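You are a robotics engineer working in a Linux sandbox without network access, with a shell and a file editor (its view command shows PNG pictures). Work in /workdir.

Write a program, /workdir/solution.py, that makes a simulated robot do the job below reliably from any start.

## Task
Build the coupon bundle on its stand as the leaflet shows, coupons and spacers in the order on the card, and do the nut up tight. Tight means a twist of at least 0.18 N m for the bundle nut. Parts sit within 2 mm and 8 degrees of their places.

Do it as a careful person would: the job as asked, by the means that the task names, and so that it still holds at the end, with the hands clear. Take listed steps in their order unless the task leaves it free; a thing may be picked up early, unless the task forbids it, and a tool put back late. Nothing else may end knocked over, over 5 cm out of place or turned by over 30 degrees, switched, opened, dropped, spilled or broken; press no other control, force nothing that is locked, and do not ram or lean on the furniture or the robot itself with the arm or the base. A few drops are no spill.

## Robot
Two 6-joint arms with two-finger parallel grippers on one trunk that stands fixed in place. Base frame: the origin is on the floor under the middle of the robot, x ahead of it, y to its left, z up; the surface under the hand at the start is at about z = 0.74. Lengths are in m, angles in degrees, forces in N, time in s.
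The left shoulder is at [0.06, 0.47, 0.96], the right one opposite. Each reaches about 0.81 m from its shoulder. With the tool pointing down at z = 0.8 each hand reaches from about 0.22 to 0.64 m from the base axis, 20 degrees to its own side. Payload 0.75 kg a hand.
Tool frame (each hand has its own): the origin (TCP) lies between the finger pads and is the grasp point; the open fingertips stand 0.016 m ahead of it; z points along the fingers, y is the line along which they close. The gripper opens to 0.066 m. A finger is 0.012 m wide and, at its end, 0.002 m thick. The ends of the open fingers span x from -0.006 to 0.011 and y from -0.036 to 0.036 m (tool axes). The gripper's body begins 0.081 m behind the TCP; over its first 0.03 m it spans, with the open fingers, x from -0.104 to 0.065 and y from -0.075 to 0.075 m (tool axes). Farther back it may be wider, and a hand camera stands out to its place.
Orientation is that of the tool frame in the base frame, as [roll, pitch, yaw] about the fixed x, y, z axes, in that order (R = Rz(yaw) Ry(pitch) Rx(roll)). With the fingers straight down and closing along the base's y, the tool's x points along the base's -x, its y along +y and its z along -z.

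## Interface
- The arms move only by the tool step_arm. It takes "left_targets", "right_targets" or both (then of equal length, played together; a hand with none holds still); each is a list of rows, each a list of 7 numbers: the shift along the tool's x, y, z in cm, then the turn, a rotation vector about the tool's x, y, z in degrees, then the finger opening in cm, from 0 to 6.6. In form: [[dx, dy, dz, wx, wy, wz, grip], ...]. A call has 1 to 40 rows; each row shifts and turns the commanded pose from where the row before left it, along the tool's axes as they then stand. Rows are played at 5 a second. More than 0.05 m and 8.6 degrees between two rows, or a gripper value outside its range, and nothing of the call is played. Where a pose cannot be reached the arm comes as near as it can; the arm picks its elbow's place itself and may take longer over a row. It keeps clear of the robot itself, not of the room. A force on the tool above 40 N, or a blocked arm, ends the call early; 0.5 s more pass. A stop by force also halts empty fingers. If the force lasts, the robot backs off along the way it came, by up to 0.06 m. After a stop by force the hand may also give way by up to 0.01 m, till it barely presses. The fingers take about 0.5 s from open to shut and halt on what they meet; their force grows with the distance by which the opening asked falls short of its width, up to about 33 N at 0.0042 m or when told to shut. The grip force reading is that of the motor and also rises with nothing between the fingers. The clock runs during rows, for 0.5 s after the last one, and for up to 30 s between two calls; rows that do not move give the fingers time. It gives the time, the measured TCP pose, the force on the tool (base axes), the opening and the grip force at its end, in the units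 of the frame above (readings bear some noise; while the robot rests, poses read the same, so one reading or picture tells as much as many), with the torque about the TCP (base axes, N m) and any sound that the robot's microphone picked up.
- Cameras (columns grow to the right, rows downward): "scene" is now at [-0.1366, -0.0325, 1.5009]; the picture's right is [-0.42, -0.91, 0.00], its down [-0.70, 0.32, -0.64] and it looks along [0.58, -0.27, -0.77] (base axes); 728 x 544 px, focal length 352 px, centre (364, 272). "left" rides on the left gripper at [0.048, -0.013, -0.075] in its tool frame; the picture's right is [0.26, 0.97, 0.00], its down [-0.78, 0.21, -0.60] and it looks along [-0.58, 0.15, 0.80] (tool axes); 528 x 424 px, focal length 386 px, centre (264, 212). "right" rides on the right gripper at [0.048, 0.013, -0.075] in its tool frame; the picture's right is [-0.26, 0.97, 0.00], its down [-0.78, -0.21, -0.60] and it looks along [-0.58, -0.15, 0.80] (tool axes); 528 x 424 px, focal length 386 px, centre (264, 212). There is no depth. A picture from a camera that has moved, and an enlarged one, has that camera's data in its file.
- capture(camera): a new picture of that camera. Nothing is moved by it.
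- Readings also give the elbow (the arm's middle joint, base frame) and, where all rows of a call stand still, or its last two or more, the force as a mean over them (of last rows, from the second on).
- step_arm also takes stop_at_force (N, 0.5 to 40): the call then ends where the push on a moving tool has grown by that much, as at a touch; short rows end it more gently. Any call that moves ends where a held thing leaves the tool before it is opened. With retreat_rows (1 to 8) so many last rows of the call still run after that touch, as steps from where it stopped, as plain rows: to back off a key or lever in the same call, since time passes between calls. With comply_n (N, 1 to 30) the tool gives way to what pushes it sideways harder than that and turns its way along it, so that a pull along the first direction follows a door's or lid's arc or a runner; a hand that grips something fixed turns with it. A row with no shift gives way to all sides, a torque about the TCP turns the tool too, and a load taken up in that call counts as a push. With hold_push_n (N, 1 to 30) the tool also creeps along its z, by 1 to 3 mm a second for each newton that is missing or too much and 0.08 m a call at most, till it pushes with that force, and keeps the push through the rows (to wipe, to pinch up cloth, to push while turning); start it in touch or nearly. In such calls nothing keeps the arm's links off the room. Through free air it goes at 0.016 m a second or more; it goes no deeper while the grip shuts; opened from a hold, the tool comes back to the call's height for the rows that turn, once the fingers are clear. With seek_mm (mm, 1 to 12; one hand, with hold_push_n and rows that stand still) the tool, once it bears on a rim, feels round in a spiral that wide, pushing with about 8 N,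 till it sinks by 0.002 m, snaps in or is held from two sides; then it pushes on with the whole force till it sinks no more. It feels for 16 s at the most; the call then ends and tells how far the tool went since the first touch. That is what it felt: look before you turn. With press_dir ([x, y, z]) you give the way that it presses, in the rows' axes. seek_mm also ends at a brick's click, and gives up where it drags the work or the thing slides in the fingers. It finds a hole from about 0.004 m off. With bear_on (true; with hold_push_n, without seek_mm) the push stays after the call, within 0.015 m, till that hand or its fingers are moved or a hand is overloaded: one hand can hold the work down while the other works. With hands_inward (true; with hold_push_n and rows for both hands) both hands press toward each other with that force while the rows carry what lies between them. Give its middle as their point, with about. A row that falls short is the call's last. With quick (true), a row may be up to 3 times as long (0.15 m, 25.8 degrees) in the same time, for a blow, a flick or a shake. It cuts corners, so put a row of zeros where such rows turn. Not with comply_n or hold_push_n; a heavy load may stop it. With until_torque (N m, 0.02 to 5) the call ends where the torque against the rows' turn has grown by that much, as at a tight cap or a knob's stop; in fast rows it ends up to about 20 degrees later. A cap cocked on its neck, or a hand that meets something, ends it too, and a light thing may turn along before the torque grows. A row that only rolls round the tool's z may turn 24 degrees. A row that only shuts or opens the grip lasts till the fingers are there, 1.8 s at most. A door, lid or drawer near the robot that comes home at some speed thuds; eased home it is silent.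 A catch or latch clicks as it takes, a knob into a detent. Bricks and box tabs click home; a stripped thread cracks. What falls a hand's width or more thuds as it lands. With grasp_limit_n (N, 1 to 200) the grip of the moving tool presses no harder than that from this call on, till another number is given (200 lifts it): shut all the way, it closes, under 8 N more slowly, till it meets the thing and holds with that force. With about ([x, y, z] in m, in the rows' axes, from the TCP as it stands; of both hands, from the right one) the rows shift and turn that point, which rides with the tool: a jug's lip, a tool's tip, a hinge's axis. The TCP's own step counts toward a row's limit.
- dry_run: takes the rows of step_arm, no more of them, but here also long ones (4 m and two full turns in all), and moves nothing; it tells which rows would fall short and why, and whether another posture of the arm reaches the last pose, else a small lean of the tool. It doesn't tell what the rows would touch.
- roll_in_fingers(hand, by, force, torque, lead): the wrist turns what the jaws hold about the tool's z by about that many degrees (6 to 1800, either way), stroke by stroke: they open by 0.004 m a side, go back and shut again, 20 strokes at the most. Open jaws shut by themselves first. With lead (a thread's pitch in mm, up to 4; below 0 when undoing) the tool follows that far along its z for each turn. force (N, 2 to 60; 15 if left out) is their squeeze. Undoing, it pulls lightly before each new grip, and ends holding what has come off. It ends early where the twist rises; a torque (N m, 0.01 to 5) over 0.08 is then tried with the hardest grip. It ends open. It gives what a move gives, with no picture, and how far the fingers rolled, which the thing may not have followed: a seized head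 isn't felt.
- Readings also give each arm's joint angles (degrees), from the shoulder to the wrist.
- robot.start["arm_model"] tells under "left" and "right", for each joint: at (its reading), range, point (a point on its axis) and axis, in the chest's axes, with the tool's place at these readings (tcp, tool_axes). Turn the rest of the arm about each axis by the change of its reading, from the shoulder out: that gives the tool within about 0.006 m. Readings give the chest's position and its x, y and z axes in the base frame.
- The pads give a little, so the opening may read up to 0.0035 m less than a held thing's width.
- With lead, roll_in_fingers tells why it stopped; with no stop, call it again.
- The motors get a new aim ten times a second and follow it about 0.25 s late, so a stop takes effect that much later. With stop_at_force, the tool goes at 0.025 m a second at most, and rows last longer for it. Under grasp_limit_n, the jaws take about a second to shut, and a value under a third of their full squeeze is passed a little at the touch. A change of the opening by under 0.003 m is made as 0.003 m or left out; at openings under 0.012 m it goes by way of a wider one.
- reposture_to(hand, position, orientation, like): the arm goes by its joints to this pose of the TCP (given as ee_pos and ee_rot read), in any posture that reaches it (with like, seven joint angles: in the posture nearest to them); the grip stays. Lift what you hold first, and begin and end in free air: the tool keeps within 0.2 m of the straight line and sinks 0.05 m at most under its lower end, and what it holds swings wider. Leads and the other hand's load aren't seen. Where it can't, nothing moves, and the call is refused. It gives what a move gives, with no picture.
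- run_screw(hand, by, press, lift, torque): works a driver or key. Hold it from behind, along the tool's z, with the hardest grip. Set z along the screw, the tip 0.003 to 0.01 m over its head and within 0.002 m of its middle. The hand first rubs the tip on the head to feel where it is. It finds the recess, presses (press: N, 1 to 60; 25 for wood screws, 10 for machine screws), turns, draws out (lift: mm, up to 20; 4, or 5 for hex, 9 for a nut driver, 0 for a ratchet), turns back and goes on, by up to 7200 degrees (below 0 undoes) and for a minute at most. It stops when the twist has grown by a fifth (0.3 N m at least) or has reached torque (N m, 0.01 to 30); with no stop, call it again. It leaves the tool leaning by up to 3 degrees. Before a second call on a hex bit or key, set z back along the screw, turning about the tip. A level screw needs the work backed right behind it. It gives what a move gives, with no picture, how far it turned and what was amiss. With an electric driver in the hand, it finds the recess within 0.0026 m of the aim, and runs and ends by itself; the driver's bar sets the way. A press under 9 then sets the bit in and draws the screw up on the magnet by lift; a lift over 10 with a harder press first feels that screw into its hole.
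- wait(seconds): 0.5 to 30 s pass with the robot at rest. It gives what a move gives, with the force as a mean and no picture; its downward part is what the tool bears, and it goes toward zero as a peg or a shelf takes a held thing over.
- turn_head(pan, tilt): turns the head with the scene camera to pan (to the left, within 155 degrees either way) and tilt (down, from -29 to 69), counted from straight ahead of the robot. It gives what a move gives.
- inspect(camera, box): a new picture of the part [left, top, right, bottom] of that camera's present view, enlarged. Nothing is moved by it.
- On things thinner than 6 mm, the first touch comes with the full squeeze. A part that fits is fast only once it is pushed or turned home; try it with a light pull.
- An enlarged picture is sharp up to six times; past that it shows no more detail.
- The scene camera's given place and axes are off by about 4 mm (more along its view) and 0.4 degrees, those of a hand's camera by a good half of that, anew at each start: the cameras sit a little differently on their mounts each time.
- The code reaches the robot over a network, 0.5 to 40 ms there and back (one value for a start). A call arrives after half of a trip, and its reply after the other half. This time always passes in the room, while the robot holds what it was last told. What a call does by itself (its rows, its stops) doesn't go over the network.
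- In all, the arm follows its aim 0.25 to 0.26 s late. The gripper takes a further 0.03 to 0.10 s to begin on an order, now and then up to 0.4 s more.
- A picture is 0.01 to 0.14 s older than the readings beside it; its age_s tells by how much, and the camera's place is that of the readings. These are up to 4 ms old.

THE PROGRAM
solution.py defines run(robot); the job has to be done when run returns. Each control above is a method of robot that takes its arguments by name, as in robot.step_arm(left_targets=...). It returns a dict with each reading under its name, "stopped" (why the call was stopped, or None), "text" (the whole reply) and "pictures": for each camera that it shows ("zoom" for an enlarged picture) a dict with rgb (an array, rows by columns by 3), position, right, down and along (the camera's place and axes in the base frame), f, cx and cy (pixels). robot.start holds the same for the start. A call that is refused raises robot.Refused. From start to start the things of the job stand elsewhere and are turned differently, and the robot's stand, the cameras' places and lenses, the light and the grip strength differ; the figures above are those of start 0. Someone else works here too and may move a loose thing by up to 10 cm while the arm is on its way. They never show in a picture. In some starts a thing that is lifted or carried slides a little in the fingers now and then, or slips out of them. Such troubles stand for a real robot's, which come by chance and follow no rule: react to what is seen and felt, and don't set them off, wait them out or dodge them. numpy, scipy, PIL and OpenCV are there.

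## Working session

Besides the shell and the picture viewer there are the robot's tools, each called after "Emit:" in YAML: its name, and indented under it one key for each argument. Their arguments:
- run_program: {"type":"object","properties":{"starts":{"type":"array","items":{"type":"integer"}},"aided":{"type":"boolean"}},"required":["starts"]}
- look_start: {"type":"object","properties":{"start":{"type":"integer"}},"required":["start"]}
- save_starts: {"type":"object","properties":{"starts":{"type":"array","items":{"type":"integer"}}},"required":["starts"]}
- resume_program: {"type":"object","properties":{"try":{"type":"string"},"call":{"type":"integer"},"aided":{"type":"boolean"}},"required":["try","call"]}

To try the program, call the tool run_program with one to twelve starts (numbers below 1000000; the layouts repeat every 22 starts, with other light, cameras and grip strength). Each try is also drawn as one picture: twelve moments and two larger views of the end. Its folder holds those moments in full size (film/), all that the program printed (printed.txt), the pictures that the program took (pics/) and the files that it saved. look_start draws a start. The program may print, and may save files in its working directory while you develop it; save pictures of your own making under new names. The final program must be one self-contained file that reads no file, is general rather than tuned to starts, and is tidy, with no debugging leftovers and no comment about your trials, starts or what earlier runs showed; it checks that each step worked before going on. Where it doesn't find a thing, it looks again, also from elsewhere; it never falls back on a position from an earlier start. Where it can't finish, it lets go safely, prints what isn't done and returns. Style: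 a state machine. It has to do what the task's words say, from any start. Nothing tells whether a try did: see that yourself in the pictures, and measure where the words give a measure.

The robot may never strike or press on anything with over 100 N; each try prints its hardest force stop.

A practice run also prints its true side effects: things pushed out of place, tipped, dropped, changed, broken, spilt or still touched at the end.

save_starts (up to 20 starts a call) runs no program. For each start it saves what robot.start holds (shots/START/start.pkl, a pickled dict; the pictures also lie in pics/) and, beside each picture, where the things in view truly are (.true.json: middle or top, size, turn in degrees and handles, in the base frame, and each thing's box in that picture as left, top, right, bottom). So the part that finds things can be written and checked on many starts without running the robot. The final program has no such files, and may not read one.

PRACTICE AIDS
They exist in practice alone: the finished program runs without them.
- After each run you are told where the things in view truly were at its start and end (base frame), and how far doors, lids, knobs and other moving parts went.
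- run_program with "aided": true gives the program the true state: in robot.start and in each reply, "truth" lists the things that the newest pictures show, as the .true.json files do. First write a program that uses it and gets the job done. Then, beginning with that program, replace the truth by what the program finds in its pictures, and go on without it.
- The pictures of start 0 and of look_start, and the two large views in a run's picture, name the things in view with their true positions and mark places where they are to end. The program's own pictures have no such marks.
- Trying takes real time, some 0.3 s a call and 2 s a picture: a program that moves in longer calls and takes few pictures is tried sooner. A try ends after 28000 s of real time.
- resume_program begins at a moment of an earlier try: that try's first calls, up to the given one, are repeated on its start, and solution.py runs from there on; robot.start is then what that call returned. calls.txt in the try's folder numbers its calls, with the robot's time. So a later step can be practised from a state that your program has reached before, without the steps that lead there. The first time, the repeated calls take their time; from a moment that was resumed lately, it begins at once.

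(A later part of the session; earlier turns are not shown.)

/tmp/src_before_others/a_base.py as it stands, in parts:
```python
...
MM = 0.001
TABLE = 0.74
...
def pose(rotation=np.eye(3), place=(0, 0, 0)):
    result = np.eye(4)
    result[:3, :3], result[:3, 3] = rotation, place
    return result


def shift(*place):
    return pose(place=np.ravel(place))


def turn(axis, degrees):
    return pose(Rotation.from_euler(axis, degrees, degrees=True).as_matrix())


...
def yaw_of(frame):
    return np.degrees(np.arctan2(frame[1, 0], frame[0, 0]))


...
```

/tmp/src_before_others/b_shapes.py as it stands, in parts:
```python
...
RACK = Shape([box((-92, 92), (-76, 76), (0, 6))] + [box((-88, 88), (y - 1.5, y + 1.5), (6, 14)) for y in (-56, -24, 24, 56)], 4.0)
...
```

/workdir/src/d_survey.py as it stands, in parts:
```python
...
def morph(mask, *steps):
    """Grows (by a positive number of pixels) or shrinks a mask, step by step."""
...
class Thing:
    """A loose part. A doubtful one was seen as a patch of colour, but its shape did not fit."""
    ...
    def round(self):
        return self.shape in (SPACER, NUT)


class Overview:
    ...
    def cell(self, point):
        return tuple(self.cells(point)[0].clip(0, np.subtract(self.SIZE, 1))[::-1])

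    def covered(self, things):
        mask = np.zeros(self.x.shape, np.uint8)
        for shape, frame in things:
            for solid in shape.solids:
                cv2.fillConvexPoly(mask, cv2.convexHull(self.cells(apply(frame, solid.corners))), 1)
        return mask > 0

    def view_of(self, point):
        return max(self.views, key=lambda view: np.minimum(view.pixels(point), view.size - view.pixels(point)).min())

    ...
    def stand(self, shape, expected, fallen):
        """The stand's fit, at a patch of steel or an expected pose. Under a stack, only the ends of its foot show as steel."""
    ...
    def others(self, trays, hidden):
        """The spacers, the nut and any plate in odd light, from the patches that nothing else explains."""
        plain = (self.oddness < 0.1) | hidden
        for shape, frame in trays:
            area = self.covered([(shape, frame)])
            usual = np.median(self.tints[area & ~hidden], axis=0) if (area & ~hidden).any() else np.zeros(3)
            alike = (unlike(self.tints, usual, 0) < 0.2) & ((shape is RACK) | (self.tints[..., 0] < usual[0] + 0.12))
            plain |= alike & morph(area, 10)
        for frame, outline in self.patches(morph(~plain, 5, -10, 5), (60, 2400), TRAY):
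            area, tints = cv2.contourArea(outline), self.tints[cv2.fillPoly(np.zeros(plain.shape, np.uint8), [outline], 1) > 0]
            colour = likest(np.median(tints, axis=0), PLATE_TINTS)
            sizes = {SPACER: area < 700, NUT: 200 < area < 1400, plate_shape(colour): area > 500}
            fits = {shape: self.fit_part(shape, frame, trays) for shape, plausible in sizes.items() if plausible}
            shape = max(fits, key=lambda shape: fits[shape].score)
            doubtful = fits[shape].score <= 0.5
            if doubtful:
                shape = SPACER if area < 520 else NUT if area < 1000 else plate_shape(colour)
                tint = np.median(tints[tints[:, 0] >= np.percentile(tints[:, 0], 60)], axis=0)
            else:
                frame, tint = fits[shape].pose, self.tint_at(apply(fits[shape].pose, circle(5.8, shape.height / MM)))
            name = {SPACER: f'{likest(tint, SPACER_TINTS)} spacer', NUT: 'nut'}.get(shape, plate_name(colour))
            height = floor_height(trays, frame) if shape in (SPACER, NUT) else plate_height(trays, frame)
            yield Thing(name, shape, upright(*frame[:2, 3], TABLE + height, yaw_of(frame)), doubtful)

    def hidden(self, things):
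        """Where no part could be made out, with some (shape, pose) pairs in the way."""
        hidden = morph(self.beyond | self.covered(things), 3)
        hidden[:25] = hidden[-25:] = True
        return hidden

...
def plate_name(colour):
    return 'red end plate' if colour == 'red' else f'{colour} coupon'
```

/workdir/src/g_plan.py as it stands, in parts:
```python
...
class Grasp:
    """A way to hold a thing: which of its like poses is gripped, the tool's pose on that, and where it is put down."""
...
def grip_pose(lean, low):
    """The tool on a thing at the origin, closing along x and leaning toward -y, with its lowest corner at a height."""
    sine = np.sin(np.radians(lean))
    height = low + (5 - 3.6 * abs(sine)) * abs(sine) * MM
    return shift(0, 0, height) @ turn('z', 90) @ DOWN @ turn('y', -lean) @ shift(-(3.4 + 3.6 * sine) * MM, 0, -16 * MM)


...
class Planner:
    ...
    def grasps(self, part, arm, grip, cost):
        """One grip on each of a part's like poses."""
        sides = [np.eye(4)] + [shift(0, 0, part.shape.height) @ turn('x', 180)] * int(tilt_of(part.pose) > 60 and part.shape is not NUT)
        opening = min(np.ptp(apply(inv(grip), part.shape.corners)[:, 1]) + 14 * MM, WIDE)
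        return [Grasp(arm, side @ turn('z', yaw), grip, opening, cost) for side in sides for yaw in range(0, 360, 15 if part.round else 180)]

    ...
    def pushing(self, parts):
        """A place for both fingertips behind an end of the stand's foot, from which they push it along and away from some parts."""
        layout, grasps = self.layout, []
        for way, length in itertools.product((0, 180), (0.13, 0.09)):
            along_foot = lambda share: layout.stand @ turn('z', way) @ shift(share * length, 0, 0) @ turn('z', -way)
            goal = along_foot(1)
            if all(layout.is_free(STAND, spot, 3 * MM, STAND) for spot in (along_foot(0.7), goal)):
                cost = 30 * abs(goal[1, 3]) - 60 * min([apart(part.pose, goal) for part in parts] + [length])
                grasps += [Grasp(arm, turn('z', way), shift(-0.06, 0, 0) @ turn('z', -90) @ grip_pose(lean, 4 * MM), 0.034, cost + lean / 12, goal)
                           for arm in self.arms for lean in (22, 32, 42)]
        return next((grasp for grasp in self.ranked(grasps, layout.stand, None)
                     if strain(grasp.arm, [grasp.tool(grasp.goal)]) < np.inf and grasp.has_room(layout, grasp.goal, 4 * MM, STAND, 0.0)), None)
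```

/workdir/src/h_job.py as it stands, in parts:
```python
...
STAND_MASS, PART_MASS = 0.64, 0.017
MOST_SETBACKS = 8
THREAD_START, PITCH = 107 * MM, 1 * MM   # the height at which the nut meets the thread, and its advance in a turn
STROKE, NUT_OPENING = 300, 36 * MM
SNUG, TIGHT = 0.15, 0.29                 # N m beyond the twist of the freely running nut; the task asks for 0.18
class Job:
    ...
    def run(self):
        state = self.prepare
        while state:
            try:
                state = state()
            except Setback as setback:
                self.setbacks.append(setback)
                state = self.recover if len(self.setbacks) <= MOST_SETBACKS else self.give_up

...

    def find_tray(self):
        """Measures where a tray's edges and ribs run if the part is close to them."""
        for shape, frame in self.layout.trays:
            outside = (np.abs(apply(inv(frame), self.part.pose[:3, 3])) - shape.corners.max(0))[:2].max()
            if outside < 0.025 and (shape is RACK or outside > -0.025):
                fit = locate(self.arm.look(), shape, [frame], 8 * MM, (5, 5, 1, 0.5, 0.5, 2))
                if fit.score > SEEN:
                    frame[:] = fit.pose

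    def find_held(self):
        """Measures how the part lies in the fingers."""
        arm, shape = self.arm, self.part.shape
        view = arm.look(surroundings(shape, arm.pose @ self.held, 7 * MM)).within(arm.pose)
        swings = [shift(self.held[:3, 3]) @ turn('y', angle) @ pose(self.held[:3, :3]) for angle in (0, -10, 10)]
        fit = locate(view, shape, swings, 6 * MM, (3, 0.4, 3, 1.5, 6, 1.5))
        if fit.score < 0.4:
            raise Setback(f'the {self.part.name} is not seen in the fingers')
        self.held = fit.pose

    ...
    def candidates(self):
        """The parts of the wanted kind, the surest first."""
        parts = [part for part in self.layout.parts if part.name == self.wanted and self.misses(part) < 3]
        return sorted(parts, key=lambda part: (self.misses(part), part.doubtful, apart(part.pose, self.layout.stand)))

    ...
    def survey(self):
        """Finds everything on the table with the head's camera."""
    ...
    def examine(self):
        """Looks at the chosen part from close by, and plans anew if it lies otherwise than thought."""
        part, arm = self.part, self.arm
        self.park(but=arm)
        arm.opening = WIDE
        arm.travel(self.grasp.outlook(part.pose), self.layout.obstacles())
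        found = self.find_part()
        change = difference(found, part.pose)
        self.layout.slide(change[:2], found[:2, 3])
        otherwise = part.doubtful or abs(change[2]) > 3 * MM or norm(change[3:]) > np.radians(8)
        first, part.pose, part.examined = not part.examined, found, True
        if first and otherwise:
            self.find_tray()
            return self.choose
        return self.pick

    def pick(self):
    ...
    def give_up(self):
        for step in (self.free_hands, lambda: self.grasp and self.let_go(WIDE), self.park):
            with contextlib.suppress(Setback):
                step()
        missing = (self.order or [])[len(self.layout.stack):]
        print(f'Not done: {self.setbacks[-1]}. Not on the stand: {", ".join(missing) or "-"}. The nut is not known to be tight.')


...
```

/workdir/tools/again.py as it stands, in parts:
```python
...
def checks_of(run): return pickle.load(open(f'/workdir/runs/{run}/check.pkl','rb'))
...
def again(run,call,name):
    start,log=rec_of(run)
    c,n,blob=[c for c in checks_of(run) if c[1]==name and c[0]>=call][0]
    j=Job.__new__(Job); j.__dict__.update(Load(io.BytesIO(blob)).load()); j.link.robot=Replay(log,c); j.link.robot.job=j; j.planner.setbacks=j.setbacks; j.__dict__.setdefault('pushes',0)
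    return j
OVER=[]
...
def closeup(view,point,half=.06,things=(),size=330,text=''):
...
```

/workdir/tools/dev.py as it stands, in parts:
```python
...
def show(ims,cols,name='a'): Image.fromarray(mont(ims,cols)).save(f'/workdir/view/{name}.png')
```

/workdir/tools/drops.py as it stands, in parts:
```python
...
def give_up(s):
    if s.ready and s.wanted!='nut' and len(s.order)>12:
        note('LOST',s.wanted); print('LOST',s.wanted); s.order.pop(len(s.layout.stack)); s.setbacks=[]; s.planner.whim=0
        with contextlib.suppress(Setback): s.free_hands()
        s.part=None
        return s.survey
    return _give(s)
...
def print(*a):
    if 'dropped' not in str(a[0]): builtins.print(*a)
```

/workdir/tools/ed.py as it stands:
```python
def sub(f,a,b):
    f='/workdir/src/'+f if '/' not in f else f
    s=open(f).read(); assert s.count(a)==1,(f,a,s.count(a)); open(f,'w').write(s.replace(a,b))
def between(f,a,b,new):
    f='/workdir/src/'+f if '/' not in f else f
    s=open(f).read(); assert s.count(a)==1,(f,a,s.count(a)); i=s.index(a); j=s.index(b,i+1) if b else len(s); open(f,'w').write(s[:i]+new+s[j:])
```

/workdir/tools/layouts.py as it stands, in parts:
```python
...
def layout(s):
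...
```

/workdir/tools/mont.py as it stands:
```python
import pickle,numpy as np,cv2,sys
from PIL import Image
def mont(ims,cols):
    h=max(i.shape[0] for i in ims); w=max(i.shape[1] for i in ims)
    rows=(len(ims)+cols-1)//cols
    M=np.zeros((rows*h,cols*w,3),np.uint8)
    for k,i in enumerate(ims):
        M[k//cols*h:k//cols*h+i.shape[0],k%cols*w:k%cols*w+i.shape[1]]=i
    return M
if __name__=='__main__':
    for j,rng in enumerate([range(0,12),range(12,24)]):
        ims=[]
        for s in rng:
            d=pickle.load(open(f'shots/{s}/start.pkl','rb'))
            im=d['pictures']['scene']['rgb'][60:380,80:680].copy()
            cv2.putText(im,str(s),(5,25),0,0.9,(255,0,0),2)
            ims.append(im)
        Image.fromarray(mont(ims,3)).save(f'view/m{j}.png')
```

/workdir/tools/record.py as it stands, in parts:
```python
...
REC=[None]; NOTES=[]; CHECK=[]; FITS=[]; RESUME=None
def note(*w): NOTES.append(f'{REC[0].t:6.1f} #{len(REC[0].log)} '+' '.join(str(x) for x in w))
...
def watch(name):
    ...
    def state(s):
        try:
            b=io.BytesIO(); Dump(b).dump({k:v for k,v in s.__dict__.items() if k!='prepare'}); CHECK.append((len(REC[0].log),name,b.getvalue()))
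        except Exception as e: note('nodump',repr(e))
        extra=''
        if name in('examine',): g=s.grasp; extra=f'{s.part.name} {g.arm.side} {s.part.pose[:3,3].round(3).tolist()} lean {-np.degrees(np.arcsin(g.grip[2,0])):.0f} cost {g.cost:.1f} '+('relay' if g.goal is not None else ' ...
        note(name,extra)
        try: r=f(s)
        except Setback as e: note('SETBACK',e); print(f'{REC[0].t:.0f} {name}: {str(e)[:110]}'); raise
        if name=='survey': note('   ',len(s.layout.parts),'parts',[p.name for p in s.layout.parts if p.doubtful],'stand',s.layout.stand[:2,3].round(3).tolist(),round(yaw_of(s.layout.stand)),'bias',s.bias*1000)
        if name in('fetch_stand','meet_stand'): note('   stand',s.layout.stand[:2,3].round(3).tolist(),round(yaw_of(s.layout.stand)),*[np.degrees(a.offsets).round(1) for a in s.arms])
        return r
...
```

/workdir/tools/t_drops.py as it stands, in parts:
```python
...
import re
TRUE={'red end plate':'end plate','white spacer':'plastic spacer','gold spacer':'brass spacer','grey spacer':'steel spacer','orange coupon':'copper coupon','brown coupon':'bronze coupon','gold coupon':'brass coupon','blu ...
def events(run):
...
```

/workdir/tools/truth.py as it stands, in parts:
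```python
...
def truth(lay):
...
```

```bash
cd /workdir; cat tools/dev.py | head -60; cat > tools/t_surv2.py <<'E'
"""t_surv2.py RUN... : surveys again with the present code, against the truth"""
exec(open('/workdir/tools/again.py').read())
TRUE={'red end plate':'end plate','white spacer':'plastic spacer','gold spacer':'brass spacer','grey spacer':'steel spacer','orange coupon':'copper coupon','brown coupon':'bronze coupon','gold coupon':'brass coupon','blue coupon':'blued steel coupon','black coupon':'cast iron coupon','silver coupon':'aluminium coupon','nut':'bundle nut'}
for run in sys.argv[1:]:
    calls=[c[0] for c in checks_of(run) if c[1]=='survey']
    for c in calls[::3]:
        j=again(run,c,'survey'); t=time.time(); j.layout.parts=[]
        try: j.survey()
        except (End,Setback) as e: print(run,c,'ended',repr(e)); continue
        T=[th for th in j.link.robot.truth.values() if th['name'] in TRUE.values() and norm(np.array(th['centre'][:2])-j.layout.stand[:2,3])>0.012]
        used=set(); miss=[]; doubt=[]
        for th in T:
            near=[p for p in j.layout.parts if norm(p.pose[:2,3]-th['centre'][:2])<0.016 and TRUE[p.name]==th['name']]
            rel=np.round((np.array(th['centre'])-[*j.layout.stand[:2,3],TABLE])*1000).astype(int).tolist()
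            if not near: miss.append((th['name'],rel,int(th['tilt'])))
            else:
                used|={id(p) for p in near}
                if all(p.doubtful for p in near): doubt.append((th['name'],rel[2],int(th['tilt'])))
        false=[(p.name+'?'*p.doubtful,np.round((p.pose[:2,3]-j.layout.stand[:2,3])*1000).astype(int).tolist()) for p in j.layout.parts if id(p) not in used]
        print(run[-3:],c,len(T),f'{time.time()-t:.0f}s',*(['MISS',miss] if miss else []),*(['doubt',doubt] if doubt else []),*(['FALSE',false] if false else []),flush=True)
E
(python3 tools/t_surv2.py 031_start11{0,1,2,3,4,5} > /tmp/a.txt 2>&1 &); timeout 560 python3 tools/t_surv2.py 031_start1{16,17,18,19,20,21} > /tmp/b.txt 2>&1; sleep 10; cat /tmp/a.txt /tmp/b.txt
```

```text
import sys,glob,pickle,json,time,os
sys.path.insert(0,'/workdir/tools')
for f in sorted(glob.glob('/workdir/src/[a-y]_*.py')): exec(compile(open(f).read(),f,'exec'))
from mont import mont
from PIL import Image
np.set_printoptions(suppress=True,linewidth=200,precision=3)
def loadpic(path):
    d=json.load(open(path[:-4]+'.json')); d['rgb']=np.array(Image.open(path).convert('RGB')); return d
def runpics(run):
    log=[l for l in pickle.load(open(f'/workdir/runs/{run}/log.pkl','rb')) if l['pics']]
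    fs=[f for f in sorted(glob.glob(f'/workdir/runs/{run}/pics/*.png')) if not os.path.basename(f).startswith('000')]
    assert len(fs)==len(log),(len(fs),len(log))
    for f,l in zip(fs,log): l['file']=f
    return log
def readpose(st,h): return pose(Rotation.from_euler('xyz',st[h+'_ee_rot'],degrees=True).as_matrix(),st[h+'_ee_pos'])
def overlay(view,items,scale=1,text='',crop=None,gamma=0.8):
    im=(255*(view.rgb/255.)**gamma).astype(np.uint8)
    im=cv2.resize(im,None,fx=scale,fy=scale,interpolation=cv2.INTER_CUBIC if scale>=1 else cv2.INTER_AREA).copy()
    for shape,fr in items:
        P,U,N=view.edges(shape,fr)
        if len(U)==0: continue
        o,c=view.match(U,N,1.5)
        for u,k in zip(U,c*(abs(o)<0.8)):
            cv2.circle(im,tuple(np.round(((u+0.5)*scale-0.5)*16).astype(int)),12,(0,255,0) if k>0.5 else (255,0,0),-1,cv2.LINE_AA,4)
    if crop is not None:
        u,v,r=[int(c*scale) for c in crop]; im=cv2.copyMakeBorder(im,r,r,r,r,cv2.BORDER_CONSTANT)[max(v,0):max(v,0)+2*r,max(u,0):max(u,0)+2*r].copy()
    for i,t in enumerate(text.split('\n')): cv2.putText(im,t,(3,12+13*i),0,0.42,(255,255,0))
    return im
def show(ims,cols,name='a'): Image.fromarray(mont(ims,cols)).save(f'/workdir/view/{name}.png')
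110 9 16 9s
110 124 16 8s
Traceback (most recent call last):
  File "/workdir/tools/t_surv2.py", line 19, in <module>
    false=[(p.name+'?'*p.doubtful,np.round((p.pose[:2,3]-j.layout.stand[:2,3])*1000).astype(int).tolist()) for p in j.layout.parts if id(p) not in used]
                   ~~~^~~~~~~~~~~
TypeError: can't multiply sequence by non-int of type 'numpy.bool'
```

```bash
cd /workdir; pkill -f t_surv2; sed -i "s/'?'\*p.doubtful/'?'*int(p.doubtful)/" tools/t_surv2.py; export OMP_NUM_THREADS=1; (python3 tools/t_surv2.py 031_start11{0,1,2,3,4,5} > /tmp/a.txt 2>&1 &); timeout 560 python3 tools/t_surv2.py 031_start1{16,17,18,19,20,21} > /tmp/b.txt 2>&1; sleep 10; cat /tmp/a.txt /tmp/b.txt
```

```text
110 9 16 8s
110 124 16 8s
110 322 12 7s
110 471 10 10s MISS [('brass coupon', [-91, 13, 2], 0)]
110 597 9 8s
110 769 8 7s MISS [('blued steel coupon', [-69, 10, 4], 172)]
110 935 8 10s MISS [('brass coupon', [-92, 13, 2], 0), ('blued steel coupon', [-70, 11, 4], 172), ('cast iron coupon', [-79, -30, 3], 7)]
110 1061 7 8s MISS [('blued steel coupon', [-70, 11, 4], 172), ('cast iron coupon', [-79, -30, 3], 7)]
110 1198 5 8s MISS [('blued steel coupon', [-70, 11, 4], 172), ('cast iron coupon', [-79, -30, 3], 7)]
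110 1502 4 9s MISS [('brass coupon', [-93, 16, 2], 0), ('blued steel coupon', [-71, 14, 4], 172), ('cast iron coupon', [-80, -27, 3], 7)]
111 9 16 8s doubt [('steel spacer', 7, 40)] FALSE [('white spacer?', [219, -586])]
111 157 15 8s doubt [('steel spacer', 7, 40)]
111 293 12 7s MISS [('brass coupon', [158, 102, 16], 0)] doubt [('steel spacer', 7, 40)] FALSE [('gold spacer?', [152, 110])]
111 519 6 8s MISS [('steel spacer', [300, -227, -736], 0)] doubt [('plastic spacer', 7, 90), ('steel spacer', 7, 40)] FALSE [('nut', [210, -107])]
111 646 4 11s doubt [('plastic spacer', 7, 90)] FALSE [('white spacer?', [552, -702])]
111 772 4 10s doubt [('plastic spacer', 7, 90)] FALSE [('white spacer?', [552, -703])]
111 947 0 11s FALSE [('red end plate', [93, 1]), ('grey spacer?', [587, -580]), ('white spacer?', [552, -703])]
111 1048 0 7s FALSE [('red end plate', [102, -9]), ('grey spacer?', [597, -589]), ('white spacer?', [562, -712])]
112 9 16 6s
112 234 12 8s
112 311 11 7s FALSE [('nut', [369, -461])]
112 385 11 7s FALSE [('nut', [369, -461])]
112 526 9 8s MISS [('plastic spacer', [29, -126, 7], 90)]
112 778 4 9s MISS [('plastic spacer', [30, -127, 7], 90)]
112 871 4 12s MISS [('plastic spacer', [30, -127, 7], 90)]
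112 1486 1 7s
112 1603 1 7s
113 9 16 6s
113 202 11 10s FALSE [('white spacer', [442, 159]), ('gold spacer', [276, 86])]
113 354 10 12s
113 564 0 11s FALSE [('red end plate', [379, 308]), ('silver coupon', [113, 107]), ('white spacer', [442, 159]), ('nut', [373, -243])]
113 709 4 11s MISS [('aluminium coupon', [-51, -2, 2], 180)]
113 865 3 10s MISS [('aluminium coupon', [-52, -2, 2], 180)]
113 991 3 10s MISS [('aluminium coupon', [-52, -2, 2], 180)]
113 1363 1 6s MISS [('aluminium coupon', [-49, 0, 2], 180)]
114 9 15 7s FALSE [('nut', [-230, -393])]
114 201 14 6s FALSE [('nut', [42, -344])]
114 366 10 8s MISS [('brass spacer', [41, 5, 7], 90)] FALSE [('nut', [41, -344])]
114 493 11 7s MISS [('brass spacer', [41, 5, 7], 90)]
114 615 11 8s MISS [('brass spacer', [41, 5, 7], 90)]
114 821 10 7s MISS [('brass spacer', [40, 6, 7], 90)]
114 1058 10 8s MISS [('brass spacer', [40, 6, 7], 90)]
114 1193 8 7s
114 1349 8 7s MISS [('brass spacer', [40, 5, 7], 90)]
114 1500 6 7s
115 9 16 7s
115 157 15 7s doubt [('plastic spacer', 7, 90)]
115 321 14 6s MISS [('copper coupon', [-83, 19, 2], 180)] doubt [('plastic spacer', 7, 90)]
115 453 14 6s MISS [('copper coupon', [-83, 19, 2], 180), ('brass spacer', [-67, -160, 4], 180)] doubt [('plastic spacer', 7, 90)]
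115 680 9 8s MISS [('copper coupon', [-83, 19, 2], 180), ('blued steel coupon', [-81, -18, 4], 175)] doubt [('plastic spacer', 7, 90)]
115 806 9 8s MISS [('blued steel coupon', [-81, -18, 4], 175), ('copper coupon', [-83, 19, 2], 180)] doubt [('plastic spacer', 7, 90)]
115 917 8 8s MISS [('blued steel coupon', [-81, -18, 4], 175), ('copper coupon', [-83, 19, 2], 180)] doubt [('plastic spacer', 7, 90)]
115 1080 7 8s MISS [('blued steel coupon', [-81, -19, 4], 175), ('copper coupon', [-83, 18, 2], 180)] doubt [('plastic spacer', 7, 90)]
115 1207 7 8s MISS [('aluminium coupon', [-77, 57, 3], 4), ('copper coupon', [-83, 19, 2], 180), ('blued steel coupon', [-82, -21, 3], 176)] doubt [('plastic spacer', 7, 90)]
116 9 15 8s FALSE [('nut', [-110, -233])]
116 127 0 7s FALSE [('red end plate', [236, -18]), ('orange coupon', [151, 13]), ('brown coupon', [215, 112]), ('gold coupon', [144, 56]), ('blue coupon', [229, 26]), ('black coupon', [158, -30]), ('silver coupon', [222, 69]), ('white spacer', [-13, -117]), ('white spacer', [391, -152]), ('gold spacer', [236, -283]), ('grey spacer', [328, -287]), ('gold spacer', [306, -361]), ('white spacer', [348, -371]), ('grey spacer', [68, -414]), ('nut', [168, -421])]
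116 298 0 7s FALSE [('red end plate', [236, -18]), ('orange coupon', [59, -47]), ('gold coupon', [144, 56]), ('blue coupon', [229, 26]), ('black coupon', [158, -30]), ('silver coupon', [222, 69]), ('white spacer', [391, -152]), ('grey spacer', [328, -287]), ('gold spacer', [306, -361]), ('white spacer', [348, -371]), ('grey spacer', [68, -414]), ('nut', [168, -421])]
116 424 0 6s FALSE [('red end plate', [236, -17]), ('orange coupon', [59, -47]), ('gold coupon', [144, 56]), ('blue coupon', [229, 26]), ('black coupon', [158, -30]), ('silver coupon', [222, 69]), ('white spacer', [391, -152]), ('grey spacer', [328, -287]), ('gold spacer', [306, -361]), ('white spacer', [349, -371]), ('grey spacer', [68, -414]), ('nut', [168, -421])]
116 606 0 5s FALSE [('red end plate', [236, -17]), ('orange coupon', [59, -47]), ('blue coupon', [229, 26]), ('black coupon', [158, -30]), ('silver coupon', [222, 69]), ('grey spacer', [328, -287]), ('white spacer', [348, -371]), ('grey spacer', [68, -414]), ('nut', [168, -421])]
116 816 4 6s
116 942 4 7s
116 1059 4 5s MISS [('copper coupon', [56, -49, 2], 180), ('aluminium coupon', [-2, 13, 80], 47)]
116 1253 4 6s MISS [('copper coupon', [56, -49, 2], 180), ('aluminium coupon', [-2, 13, 80], 47)]
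116 1437 3 5s MISS [('end plate', [41, 10, 2], 0), ('copper coupon', [56, -50, 2], 180)]
117 9 15 6s FALSE [('nut', [62, -359]), ('white spacer?', [519, -627])]
117 96 15 6s FALSE [('nut', [88, -222]), ('white spacer?', [545, -489])]
117 331 11 8s MISS [('brass spacer', [1, -13, 37], 0)] doubt [('plastic spacer', 7, 90)] FALSE [('nut', [88, -222]), ('white spacer?', [545, -490])]
117 455 12 9s MISS [('brass spacer', [1, -13, 37], 0)] doubt [('plastic spacer', 7, 90)] FALSE [('white spacer?', [545, -489])]
117 585 11 6s MISS [('brass spacer', [1, -13, 37], 0)] doubt [('plastic spacer', 7, 90)] FALSE [('white spacer?', [545, -489])]
117 707 11 6s MISS [('brass spacer', [1, -13, 37], 0)] doubt [('plastic spacer', 7, 90)] FALSE [('white spacer?', [545, -489])]
117 801 11 6s MISS [('brass spacer', [1, -13, 37], 0)] doubt [('plastic spacer', 7, 90)] FALSE [('white spacer?', [545, -489])]
117 923 11 6s MISS [('brass spacer', [1, -13, 37], 0)] doubt [('plastic spacer', 7, 90)] FALSE [('white spacer?', [545, -489])]
117 1046 10 7s MISS [('brass spacer', [1, -13, 37], 0)] doubt [('plastic spacer', 7, 90)] FALSE [('white spacer?', [545, -489])]
118 9 16 6s
118 104 16 7s
118 329 12 6s MISS [('brass spacer', [-53, -61, 7], 90)]
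118 484 10 7s
118 684 10 7s
118 927 0 6s FALSE [('red end plate', [196, 258]), ('gold coupon', [25, 94]), ('silver coupon', [266, 199]), ('nut', [216, -482])]
118 1090 0 8s FALSE [('red end plate', [196, 258]), ('gold coupon', [25, 94]), ('nut', [216, -482])]
118 1212 0 6s FALSE [('red end plate', [196, 258]), ('gold coupon', [25, 94]), ('nut', [216, -482])]
118 1550 0 6s FALSE [('gold coupon', [29, 99])]
119 9 15 5s doubt [('plastic spacer', 7, 39)] FALSE [('nut', [30, -99])]
119 215 12 8s doubt [('brass spacer', 7, 90), ('plastic spacer', 7, 39)] FALSE [('nut', [323, -281])]
119 337 12 8s doubt [('brass spacer', 7, 90), ('plastic spacer', 7, 39)]
119 451 12 8s doubt [('brass spacer', 7, 90), ('plastic spacer', 7, 39)]
119 617 9 9s MISS [('blued steel coupon', [-67, -66, 2], 0)] doubt [('plastic spacer', 7, 39)]
119 731 9 9s MISS [('blued steel coupon', [-67, -66, 2], 0)] doubt [('plastic spacer', 7, 39)]
119 867 6 9s MISS [('blued steel coupon', [-67, -66, 2], 0)] doubt [('plastic spacer', 7, 39)]
119 1009 6 8s MISS [('blued steel coupon', [-67, -66, 2], 0)] doubt [('plastic spacer', 7, 39)]
119 1132 6 10s MISS [('blued steel coupon', [-67, -65, 2], 0)] doubt [('plastic spacer', 7, 90)]
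119 1277 5 10s MISS [('blued steel coupon', [-67, -65, 2], 0)]
120 9 16 5s MISS [('plastic spacer', [112, -4, 4], 0)]
120 172 13 7s
120 381 10 8s MISS [('brass coupon', [-58, 41, 2], 0)]
120 585 6 10s MISS [('plastic spacer', [34, 981, -733], 90)]
120 771 2 10s FALSE [('white spacer?', [66, -6])]
120 897 2 9s FALSE [('white spacer?', [69, -6])]
120 941 2 11s FALSE [('white spacer?', [67, -6])]
120 1054 2 14s FALSE [('white spacer?', [67, -6])]
120 1165 2 13s FALSE [('white spacer?', [69, -6])]
120 1292 1 9s
121 9 15 6s FALSE [('nut', [118, 253])]
121 193 13 7s
121 365 11 7s MISS [('brass spacer', [9, -36, 25], 90), ('aluminium coupon', [220, 303, 16], 0)] FALSE [('nut', [210, 41])]
121 537 11 8s MISS [('brass spacer', [9, -37, 25], 90), ('aluminium coupon', [218, 304, 16], 0)] FALSE [('nut', [210, 41])]
121 647 12 6s MISS [('brass spacer', [9, -37, 25], 90), ('aluminium coupon', [217, 305, 16], 0)]
121 773 12 7s MISS [('brass spacer', [9, -37, 25], 90), ('aluminium coupon', [217, 305, 16], 0)]
121 883 11 5s MISS [('brass spacer', [9, -37, 25], 90), ('plastic spacer', [30, 8, 7], 90), ('aluminium coupon', [217, 305, 16], 0)]
121 1098 6 5s MISS [('brass spacer', [9, -37, 25], 90), ('plastic spacer', [30, 8, 7], 90), ('aluminium coupon', [217, 305, 16], 0)]
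121 1224 5 5s MISS [('brass spacer', [9, -37, 25], 90), ('aluminium coupon', [217, 305, 16], 0)]
121 1318 5 6s MISS [('brass spacer', [9, -37, 25], 90), ('aluminium coupon', [217, 305, 16], 0)]
121 1444 5 7s MISS [('brass spacer', [9, -37, 25], 90), ('aluminium coupon', [217, 305, 16], 0)]
```

```bash
cd /workdir; cat > /tmp/v.py <<'E'
exec(open('/workdir/tools/again.py').read())
ims=[]
for run,c,rel in (('031_start121',365,(220,303)),('031_start121',193,(220,303)),('031_start111',293,(158,102)),('031_start120',9,(112,-4)),('031_start112',526,(29,-126)),('031_start118',329,(-53,-61))):
    j=again(run,c,'survey'); j.layout.parts=[]; j.survey(); o=OVER[-1]
    p=np.r_[j.layout.stand[:2,3]+np.array(rel)*MM-j.bias,TABLE+.01]
    parts=[Thing(t.name,t.shape,shift(*-j.bias,0)@t.pose,t.doubtful) for t in j.layout.parts]
    ims.append(closeup(o.view_of(p),p,.07,parts,400,f'{run} {c}'))
    print(run,c,o.tints[o.cell(p+[0.008,0.008,0.006])],[(s is RACK,f[:2,3]) for s,f in j.layout.trays])
show(ims,3)
E
python3 /tmp/v.py
```

```text
031_start121 365 [-0.702  0.045 -0.015] [(False, array([ 0.517, -0.146])), (True, array([0.442, 0.299]))]
031_start121 193 [ 0.195 -0.087 -0.216] [(False, array([ 0.518, -0.147])), (True, array([0.442, 0.299]))]
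031_start111 293 [-0.545  0.153  0.64 ] [(False, array([ 0.507, -0.386])), (True, array([0.462, 0.086]))]
031_start120 9 [ 0.025 -0.    -0.006] [(False, array([ 0.386, -0.241])), (True, array([0.501, 0.114]))]
031_start112 526 [ 0.02  -0.004  0.001] [(False, array([ 0.507, -0.403])), (True, array([ 0.493, -0.003]))]
031_start118 329 [-0.625 -0.088 -0.247] [(False, array([ 0.515, -0.214])), (True, array([0.471, 0.249]))]
```

View /workdir/view/a.png

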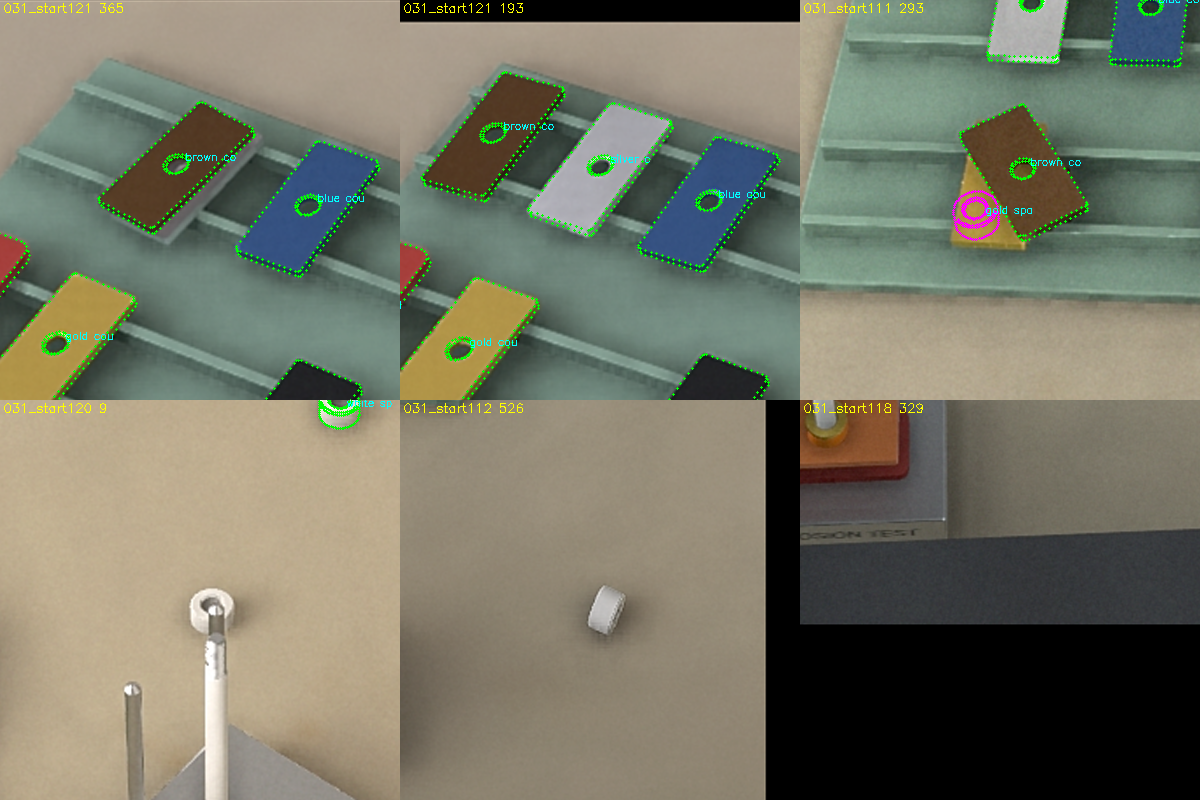

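```bash
cd /workdir; python3 - <<'E'
exec(open('tools/ed.py').read())
sub('d_survey.py','morph(~plain, 5, -10, 5), (60, 2400)','morph(~plain, 5, -8, 3), (60, 2400)')
s=open('tools/t_surv2.py').read()
s=s.replace("calls[::3]","calls[::5]").replace("if id(p) not in used]","if id(p) not in used and (p.doubtful or T and p.name!='nut')]")
open('tools/t_surv2.py','w').write(s)
E
export OMP_NUM_THREADS=1; (python3 tools/t_surv2.py 031_start11{0,1,2,3,4,5} > /tmp/a.txt 2>&1 &); timeout 560 python3 tools/t_surv2.py 031_start1{16,17,18,19,20,21} > /tmp/b.txt 2>&1; sleep 20; cat /tmp/a.txt /tmp/b.txt | sed -e 's/doubt \[[^]]*\]//' | grep -E "FALSE|112|115" | cut -c1-260
```

```text
110 9 16 11s FALSE [('white spacer?', [228, -577])]
110 250 14 12s FALSE [('white spacer?', [517, -722])]
110 513 9 13s FALSE [('grey spacer?', [529, -621]), ('white spacer?', [516, -722])]
110 769 8 12s MISS [('blued steel coupon', [-69, 10, 4], 172)] FALSE [('white spacer?', [517, -722])]
110 1019 7 12s MISS [('blued steel coupon', [-70, 11, 4], 172), ('cast iron coupon', [-79, -30, 3], 7)] FALSE [('grey spacer?', [528, -622]), ('white spacer?', [516, -722])]
110 1268 4 14s MISS [('blued steel coupon', [-70, 12, 4], 172), ('cast iron coupon', [-79, -29, 3], 7)] FALSE [('grey spacer?', [528, -621]), ('white spacer?', [516, -722])]
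111 9 16 9s  FALSE [('nut?', [230, -580])]
111 250 0 12s FALSE [('grey spacer?', [181, -312]), ('grey spacer?', [583, -585]), ('nut?', [560, -698])]
111 566 6 14s MISS [('steel spacer', [299, -228, -736], 0)]  FALSE [('nut?', [562, -697])]
111 772 4 14s  FALSE [('grey spacer?', [583, -585]), ('nut?', [561, -696])]
111 1014 0 10s FALSE [('grey spacer?', [592, -593]), ('nut?', [573, -702]), ('white spacer?', [577, -732])]
112 9 16 8s FALSE [('white spacer?', [394, -491])]
112 285 12 9s FALSE [('white spacer?', [484, -721])]
112 448 9 11s  FALSE [('white spacer?', [484, -721])]
112 778 4 13s  FALSE [('white spacer?', [481, -722])]
112 997 2 15s FALSE [('white spacer?', [484, -721])]
113 9 16 9s FALSE [('grey spacer?', [368, -515]), ('white spacer?', [404, -545])]
113 307 11 10s FALSE [('grey spacer?', [558, -439])]
113 617 4 17s MISS [('aluminium coupon', [-51, -2, 2], 180)] FALSE [('white spacer?', [594, -468]), ('grey spacer?', [557, -444])]
113 865 3 15s MISS [('aluminium coupon', [-52, -2, 2], 180)] FALSE [('grey spacer?', [558, -441]), ('white spacer?', [595, -467])]
113 1312 1 9s MISS [('aluminium coupon', [-48, -1, 2], 180)] FALSE [('grey spacer?', [561, -437])]
114 9 15 8s FALSE [('grey spacer?', [262, -645])]
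114 535 11 10s MISS [('brass spacer', [41, 5, 7], 90)] FALSE [('grey spacer?', [534, -598])]
114 821 10 12s MISS [('brass spacer', [40, 6, 7], 90)] FALSE [('grey spacer?', [534, -597])]
114 1151 8 11s FALSE [('grey spacer?', [533, -596])]
114 1404 7 11s FALSE [('grey spacer?', [533, -596])]
115 9 16 10s
115 279 14 10s MISS [('copper coupon', [-83, 19, 2], 180)] 
115 506 12 10s MISS [('copper coupon', [-83, 18, 2], 180), ('brass spacer', [-67, -161, 4], 180)] 
115 806 9 12s MISS [('blued steel coupon', [-81, -18, 4], 175), ('copper coupon', [-83, 19, 2], 180)] 
115 1034 7 12s MISS [('blued steel coupon', [-81, -19, 4], 175), ('copper coupon', [-83, 18, 2], 180)] 
115 1249 7 12s MISS [('aluminium coupon', [-77, 57, 3], 4), ('copper coupon', [-83, 19, 2], 180), ('blued steel coupon', [-82, -21, 3], 176)] 
116 9 15 11s FALSE [('white spacer?', [239, -530])]
116 245 0 11s FALSE [('white spacer?', [517, -718])]
116 466 0 10s FALSE [('white spacer?', [517, -718])]
116 816 4 9s FALSE [('white spacer?', [517, -719])]
116 1006 3 9s FALSE [('white spacer', [66, -119]), ('white spacer?', [518, -718])]
116 1327 4 9s MISS [('aluminium coupon', [-2, 13, 80], 47)] FALSE [('white spacer?', [517, -718])]
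117 9 15 9s FALSE [('white spacer?', [519, -627])]
117 273 12 10s MISS [('brass spacer', [0, -13, 37], 0)]  FALSE [('white spacer?', [545, -490])]
117 503 11 9s MISS [('brass spacer', [1, -13, 37], 0)]  FALSE [('white spacer?', [545, -490])]
117 707 11 9s MISS [('brass spacer', [1, -13, 37], 0)]  FALSE [('white spacer?', [545, -489])]
117 883 11 9s MISS [('brass spacer', [1, -13, 37], 0)]  FALSE [('white spacer?', [545, -490])]
117 1088 10 9s MISS [('brass spacer', [1, -13, 37], 0)]  FALSE [('white spacer?', [545, -490])]
118 9 16 10s FALSE [('white spacer?', [340, -578])]
118 927 0 8s FALSE [('grey spacer?', [58, -95])]
118 1172 0 8s FALSE [('white spacer?', [594, -662])]
119 9 15 8s  FALSE [('grey spacer?', [281, -613])]
119 476 12 10s  FALSE [('grey spacer?', [575, -795])]
119 943 6 11s MISS [('blued steel coupon', [-67, -66, 2], 0)]  FALSE [('grey spacer?', [551, -777]), ('grey spacer?', [575, -795])]
119 1157 6 13s MISS [('blued steel coupon', [-67, -65, 2], 0)]
120 9 16 9s MISS [('plastic spacer', [112, -4, 4], 0)] FALSE [('white spacer?', [386, -661])]
120 300 11 11s FALSE [('white spacer?', [561, -747])]
120 649 5 13s MISS [('plastic spacer', [34, 981, -733], 90)] FALSE [('white spacer?', [561, -747])]
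120 897 2 14s FALSE [('white spacer?', [63, 16]), ('white spacer?', [67, -6]), ('white spacer?', [561, -746])]
120 1006 2 16s FALSE [('white spacer?', [67, -7]), ('white spacer?', [561, -748])]
120 1224 1 14s FALSE [('white spacer?', [561, -748])]
121 9 15 10s FALSE [('grey spacer?', [497, -333])]
121 300 11 9s MISS [('brass spacer', [9, -37, 25], 90), ('aluminium coupon', [223, 298, 16], 0)] FALSE [('grey spacer?', [590, -546])]
121 595 11 8s MISS [('brass spacer', [9, -37, 25], 90), ('aluminium coupon', [217, 305, 16], 0)] FALSE [('grey spacer?', [590, -545])]
121 773 12 11s MISS [('brass spacer', [9, -37, 25], 90), ('aluminium coupon', [217, 305, 16], 0)] FALSE [('grey spacer?', [590, -546])]
121 1023 8 8s MISS [('brass spacer', [9, -37, 25], 90), ('aluminium coupon', [217, 305, 16], 0), ('plastic spacer', [30, 8, 7], 90)] FALSE [('white spacer?', [590, -544])]
121 1444 5 9s MISS [('brass spacer', [9, -37, 25], 90), ('aluminium coupon', [217, 305, 16], 0)] FALSE [('white spacer?', [589, -545])]
```

```bash
cd /workdir; python3 - <<'E'
exec(open('tools/ed.py').read())
import numpy as np; print(np.__version__, issubclass(np.linalg.LinAlgError, ValueError))
sub('d_survey.py','''        """Where no part could be made out, with some (shape, pose) pairs in the way."""
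        hidden = morph(self.beyond | self.covered(things), 3)
''','''        """Where no part could be made out or reached, with some (shape, pose) pairs in the way."""
        hidden = morph(self.beyond | self.covered(things), 3) | (self.x > 0.77)
''')
between('h_job.py','    def find_tray(self):','    def find_held(self):','')
sub('h_job.py','''        if first and otherwise:
            self.find_tray()
            return self.choose
        return self.pick
''','''        return self.choose if first and otherwise else self.pick
''')
sub('g_plan.py','''                grasps += [Grasp(arm, turn('z', way), shift(-0.06, 0, 0) @ turn('z', -90) @ grip_pose(lean, 4 * MM), 0.034, cost + lean / 12, goal)
                           for arm in self.arms for lean in (22, 32, 42)]
''','''                for arm, lean, aside in itertools.product(self.arms, (22, 32, 42), (0, -8, 8)):
                    grip = shift(-0.06, aside * MM, 0) @ turn('z', -90) @ grip_pose(lean, 4 * MM)
                    grasps.append(Grasp(arm, turn('z', way), grip, 0.034, cost + lean / 12 + abs(aside) / 8, goal))
''')
sub('h_job.py','''            except Setback as setback:
''','''            except TROUBLES as setback:
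''')
sub('h_job.py','with contextlib.suppress(Setback):','with contextlib.suppress(*TROUBLES):')
sub('h_job.py','''MOST_SETBACKS = 8
''','''MOST_SETBACKS = 8
TROUBLES = (Setback, ValueError, cv2.error)   # the last two come from fits to pictures that show too little
''')
sub('/workdir/tools/record.py',"        except Setback as e: note('SETBACK',e); print(f'{REC[0].t:.0f} {name}: {str(e)[:110]}'); raise\n","        except Setback as e: note('SETBACK',e); print(f'{REC[0].t:.0f} {name}: {str(e)[:110]}'); raise\n        except Exception: note('ERROR',traceback.format_exc()); print(traceback.format_exc()[-500:]); raise\n")
sub('/workdir/tools/drops.py',"s.setbacks=[]; s.planner.whim=0","s.setbacks.clear()")
E
cat > /tmp/v.py <<'E'
exec(open('/workdir/tools/again.py').read())
j=again('031_start113',584,'look_around')
print(j.layout.stand[:2,3],yaw_of(j.layout.stand),[(p.name,p.pose[:2,3]) for p in j.layout.parts],j.wanted)
g=j.planner.pushing(j.candidates()); print(g and (g.arm.side,g.goal[:2,3],g.grip[:3,3]))
E
python3 /tmp/v.py; python3 tools/build.py record
```

```text
2.3.5 True
[ 0.255 -0.002] -89.94377791612752 [('red end plate', array([0.635, 0.306])), ('white spacer', array([0.697, 0.156])), ('nut', array([ 0.629, -0.246]))] silver coupon
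('left', array([ 0.256, -0.132]), array([-0.062,  0.008,  0.022]))
1990 lines
```

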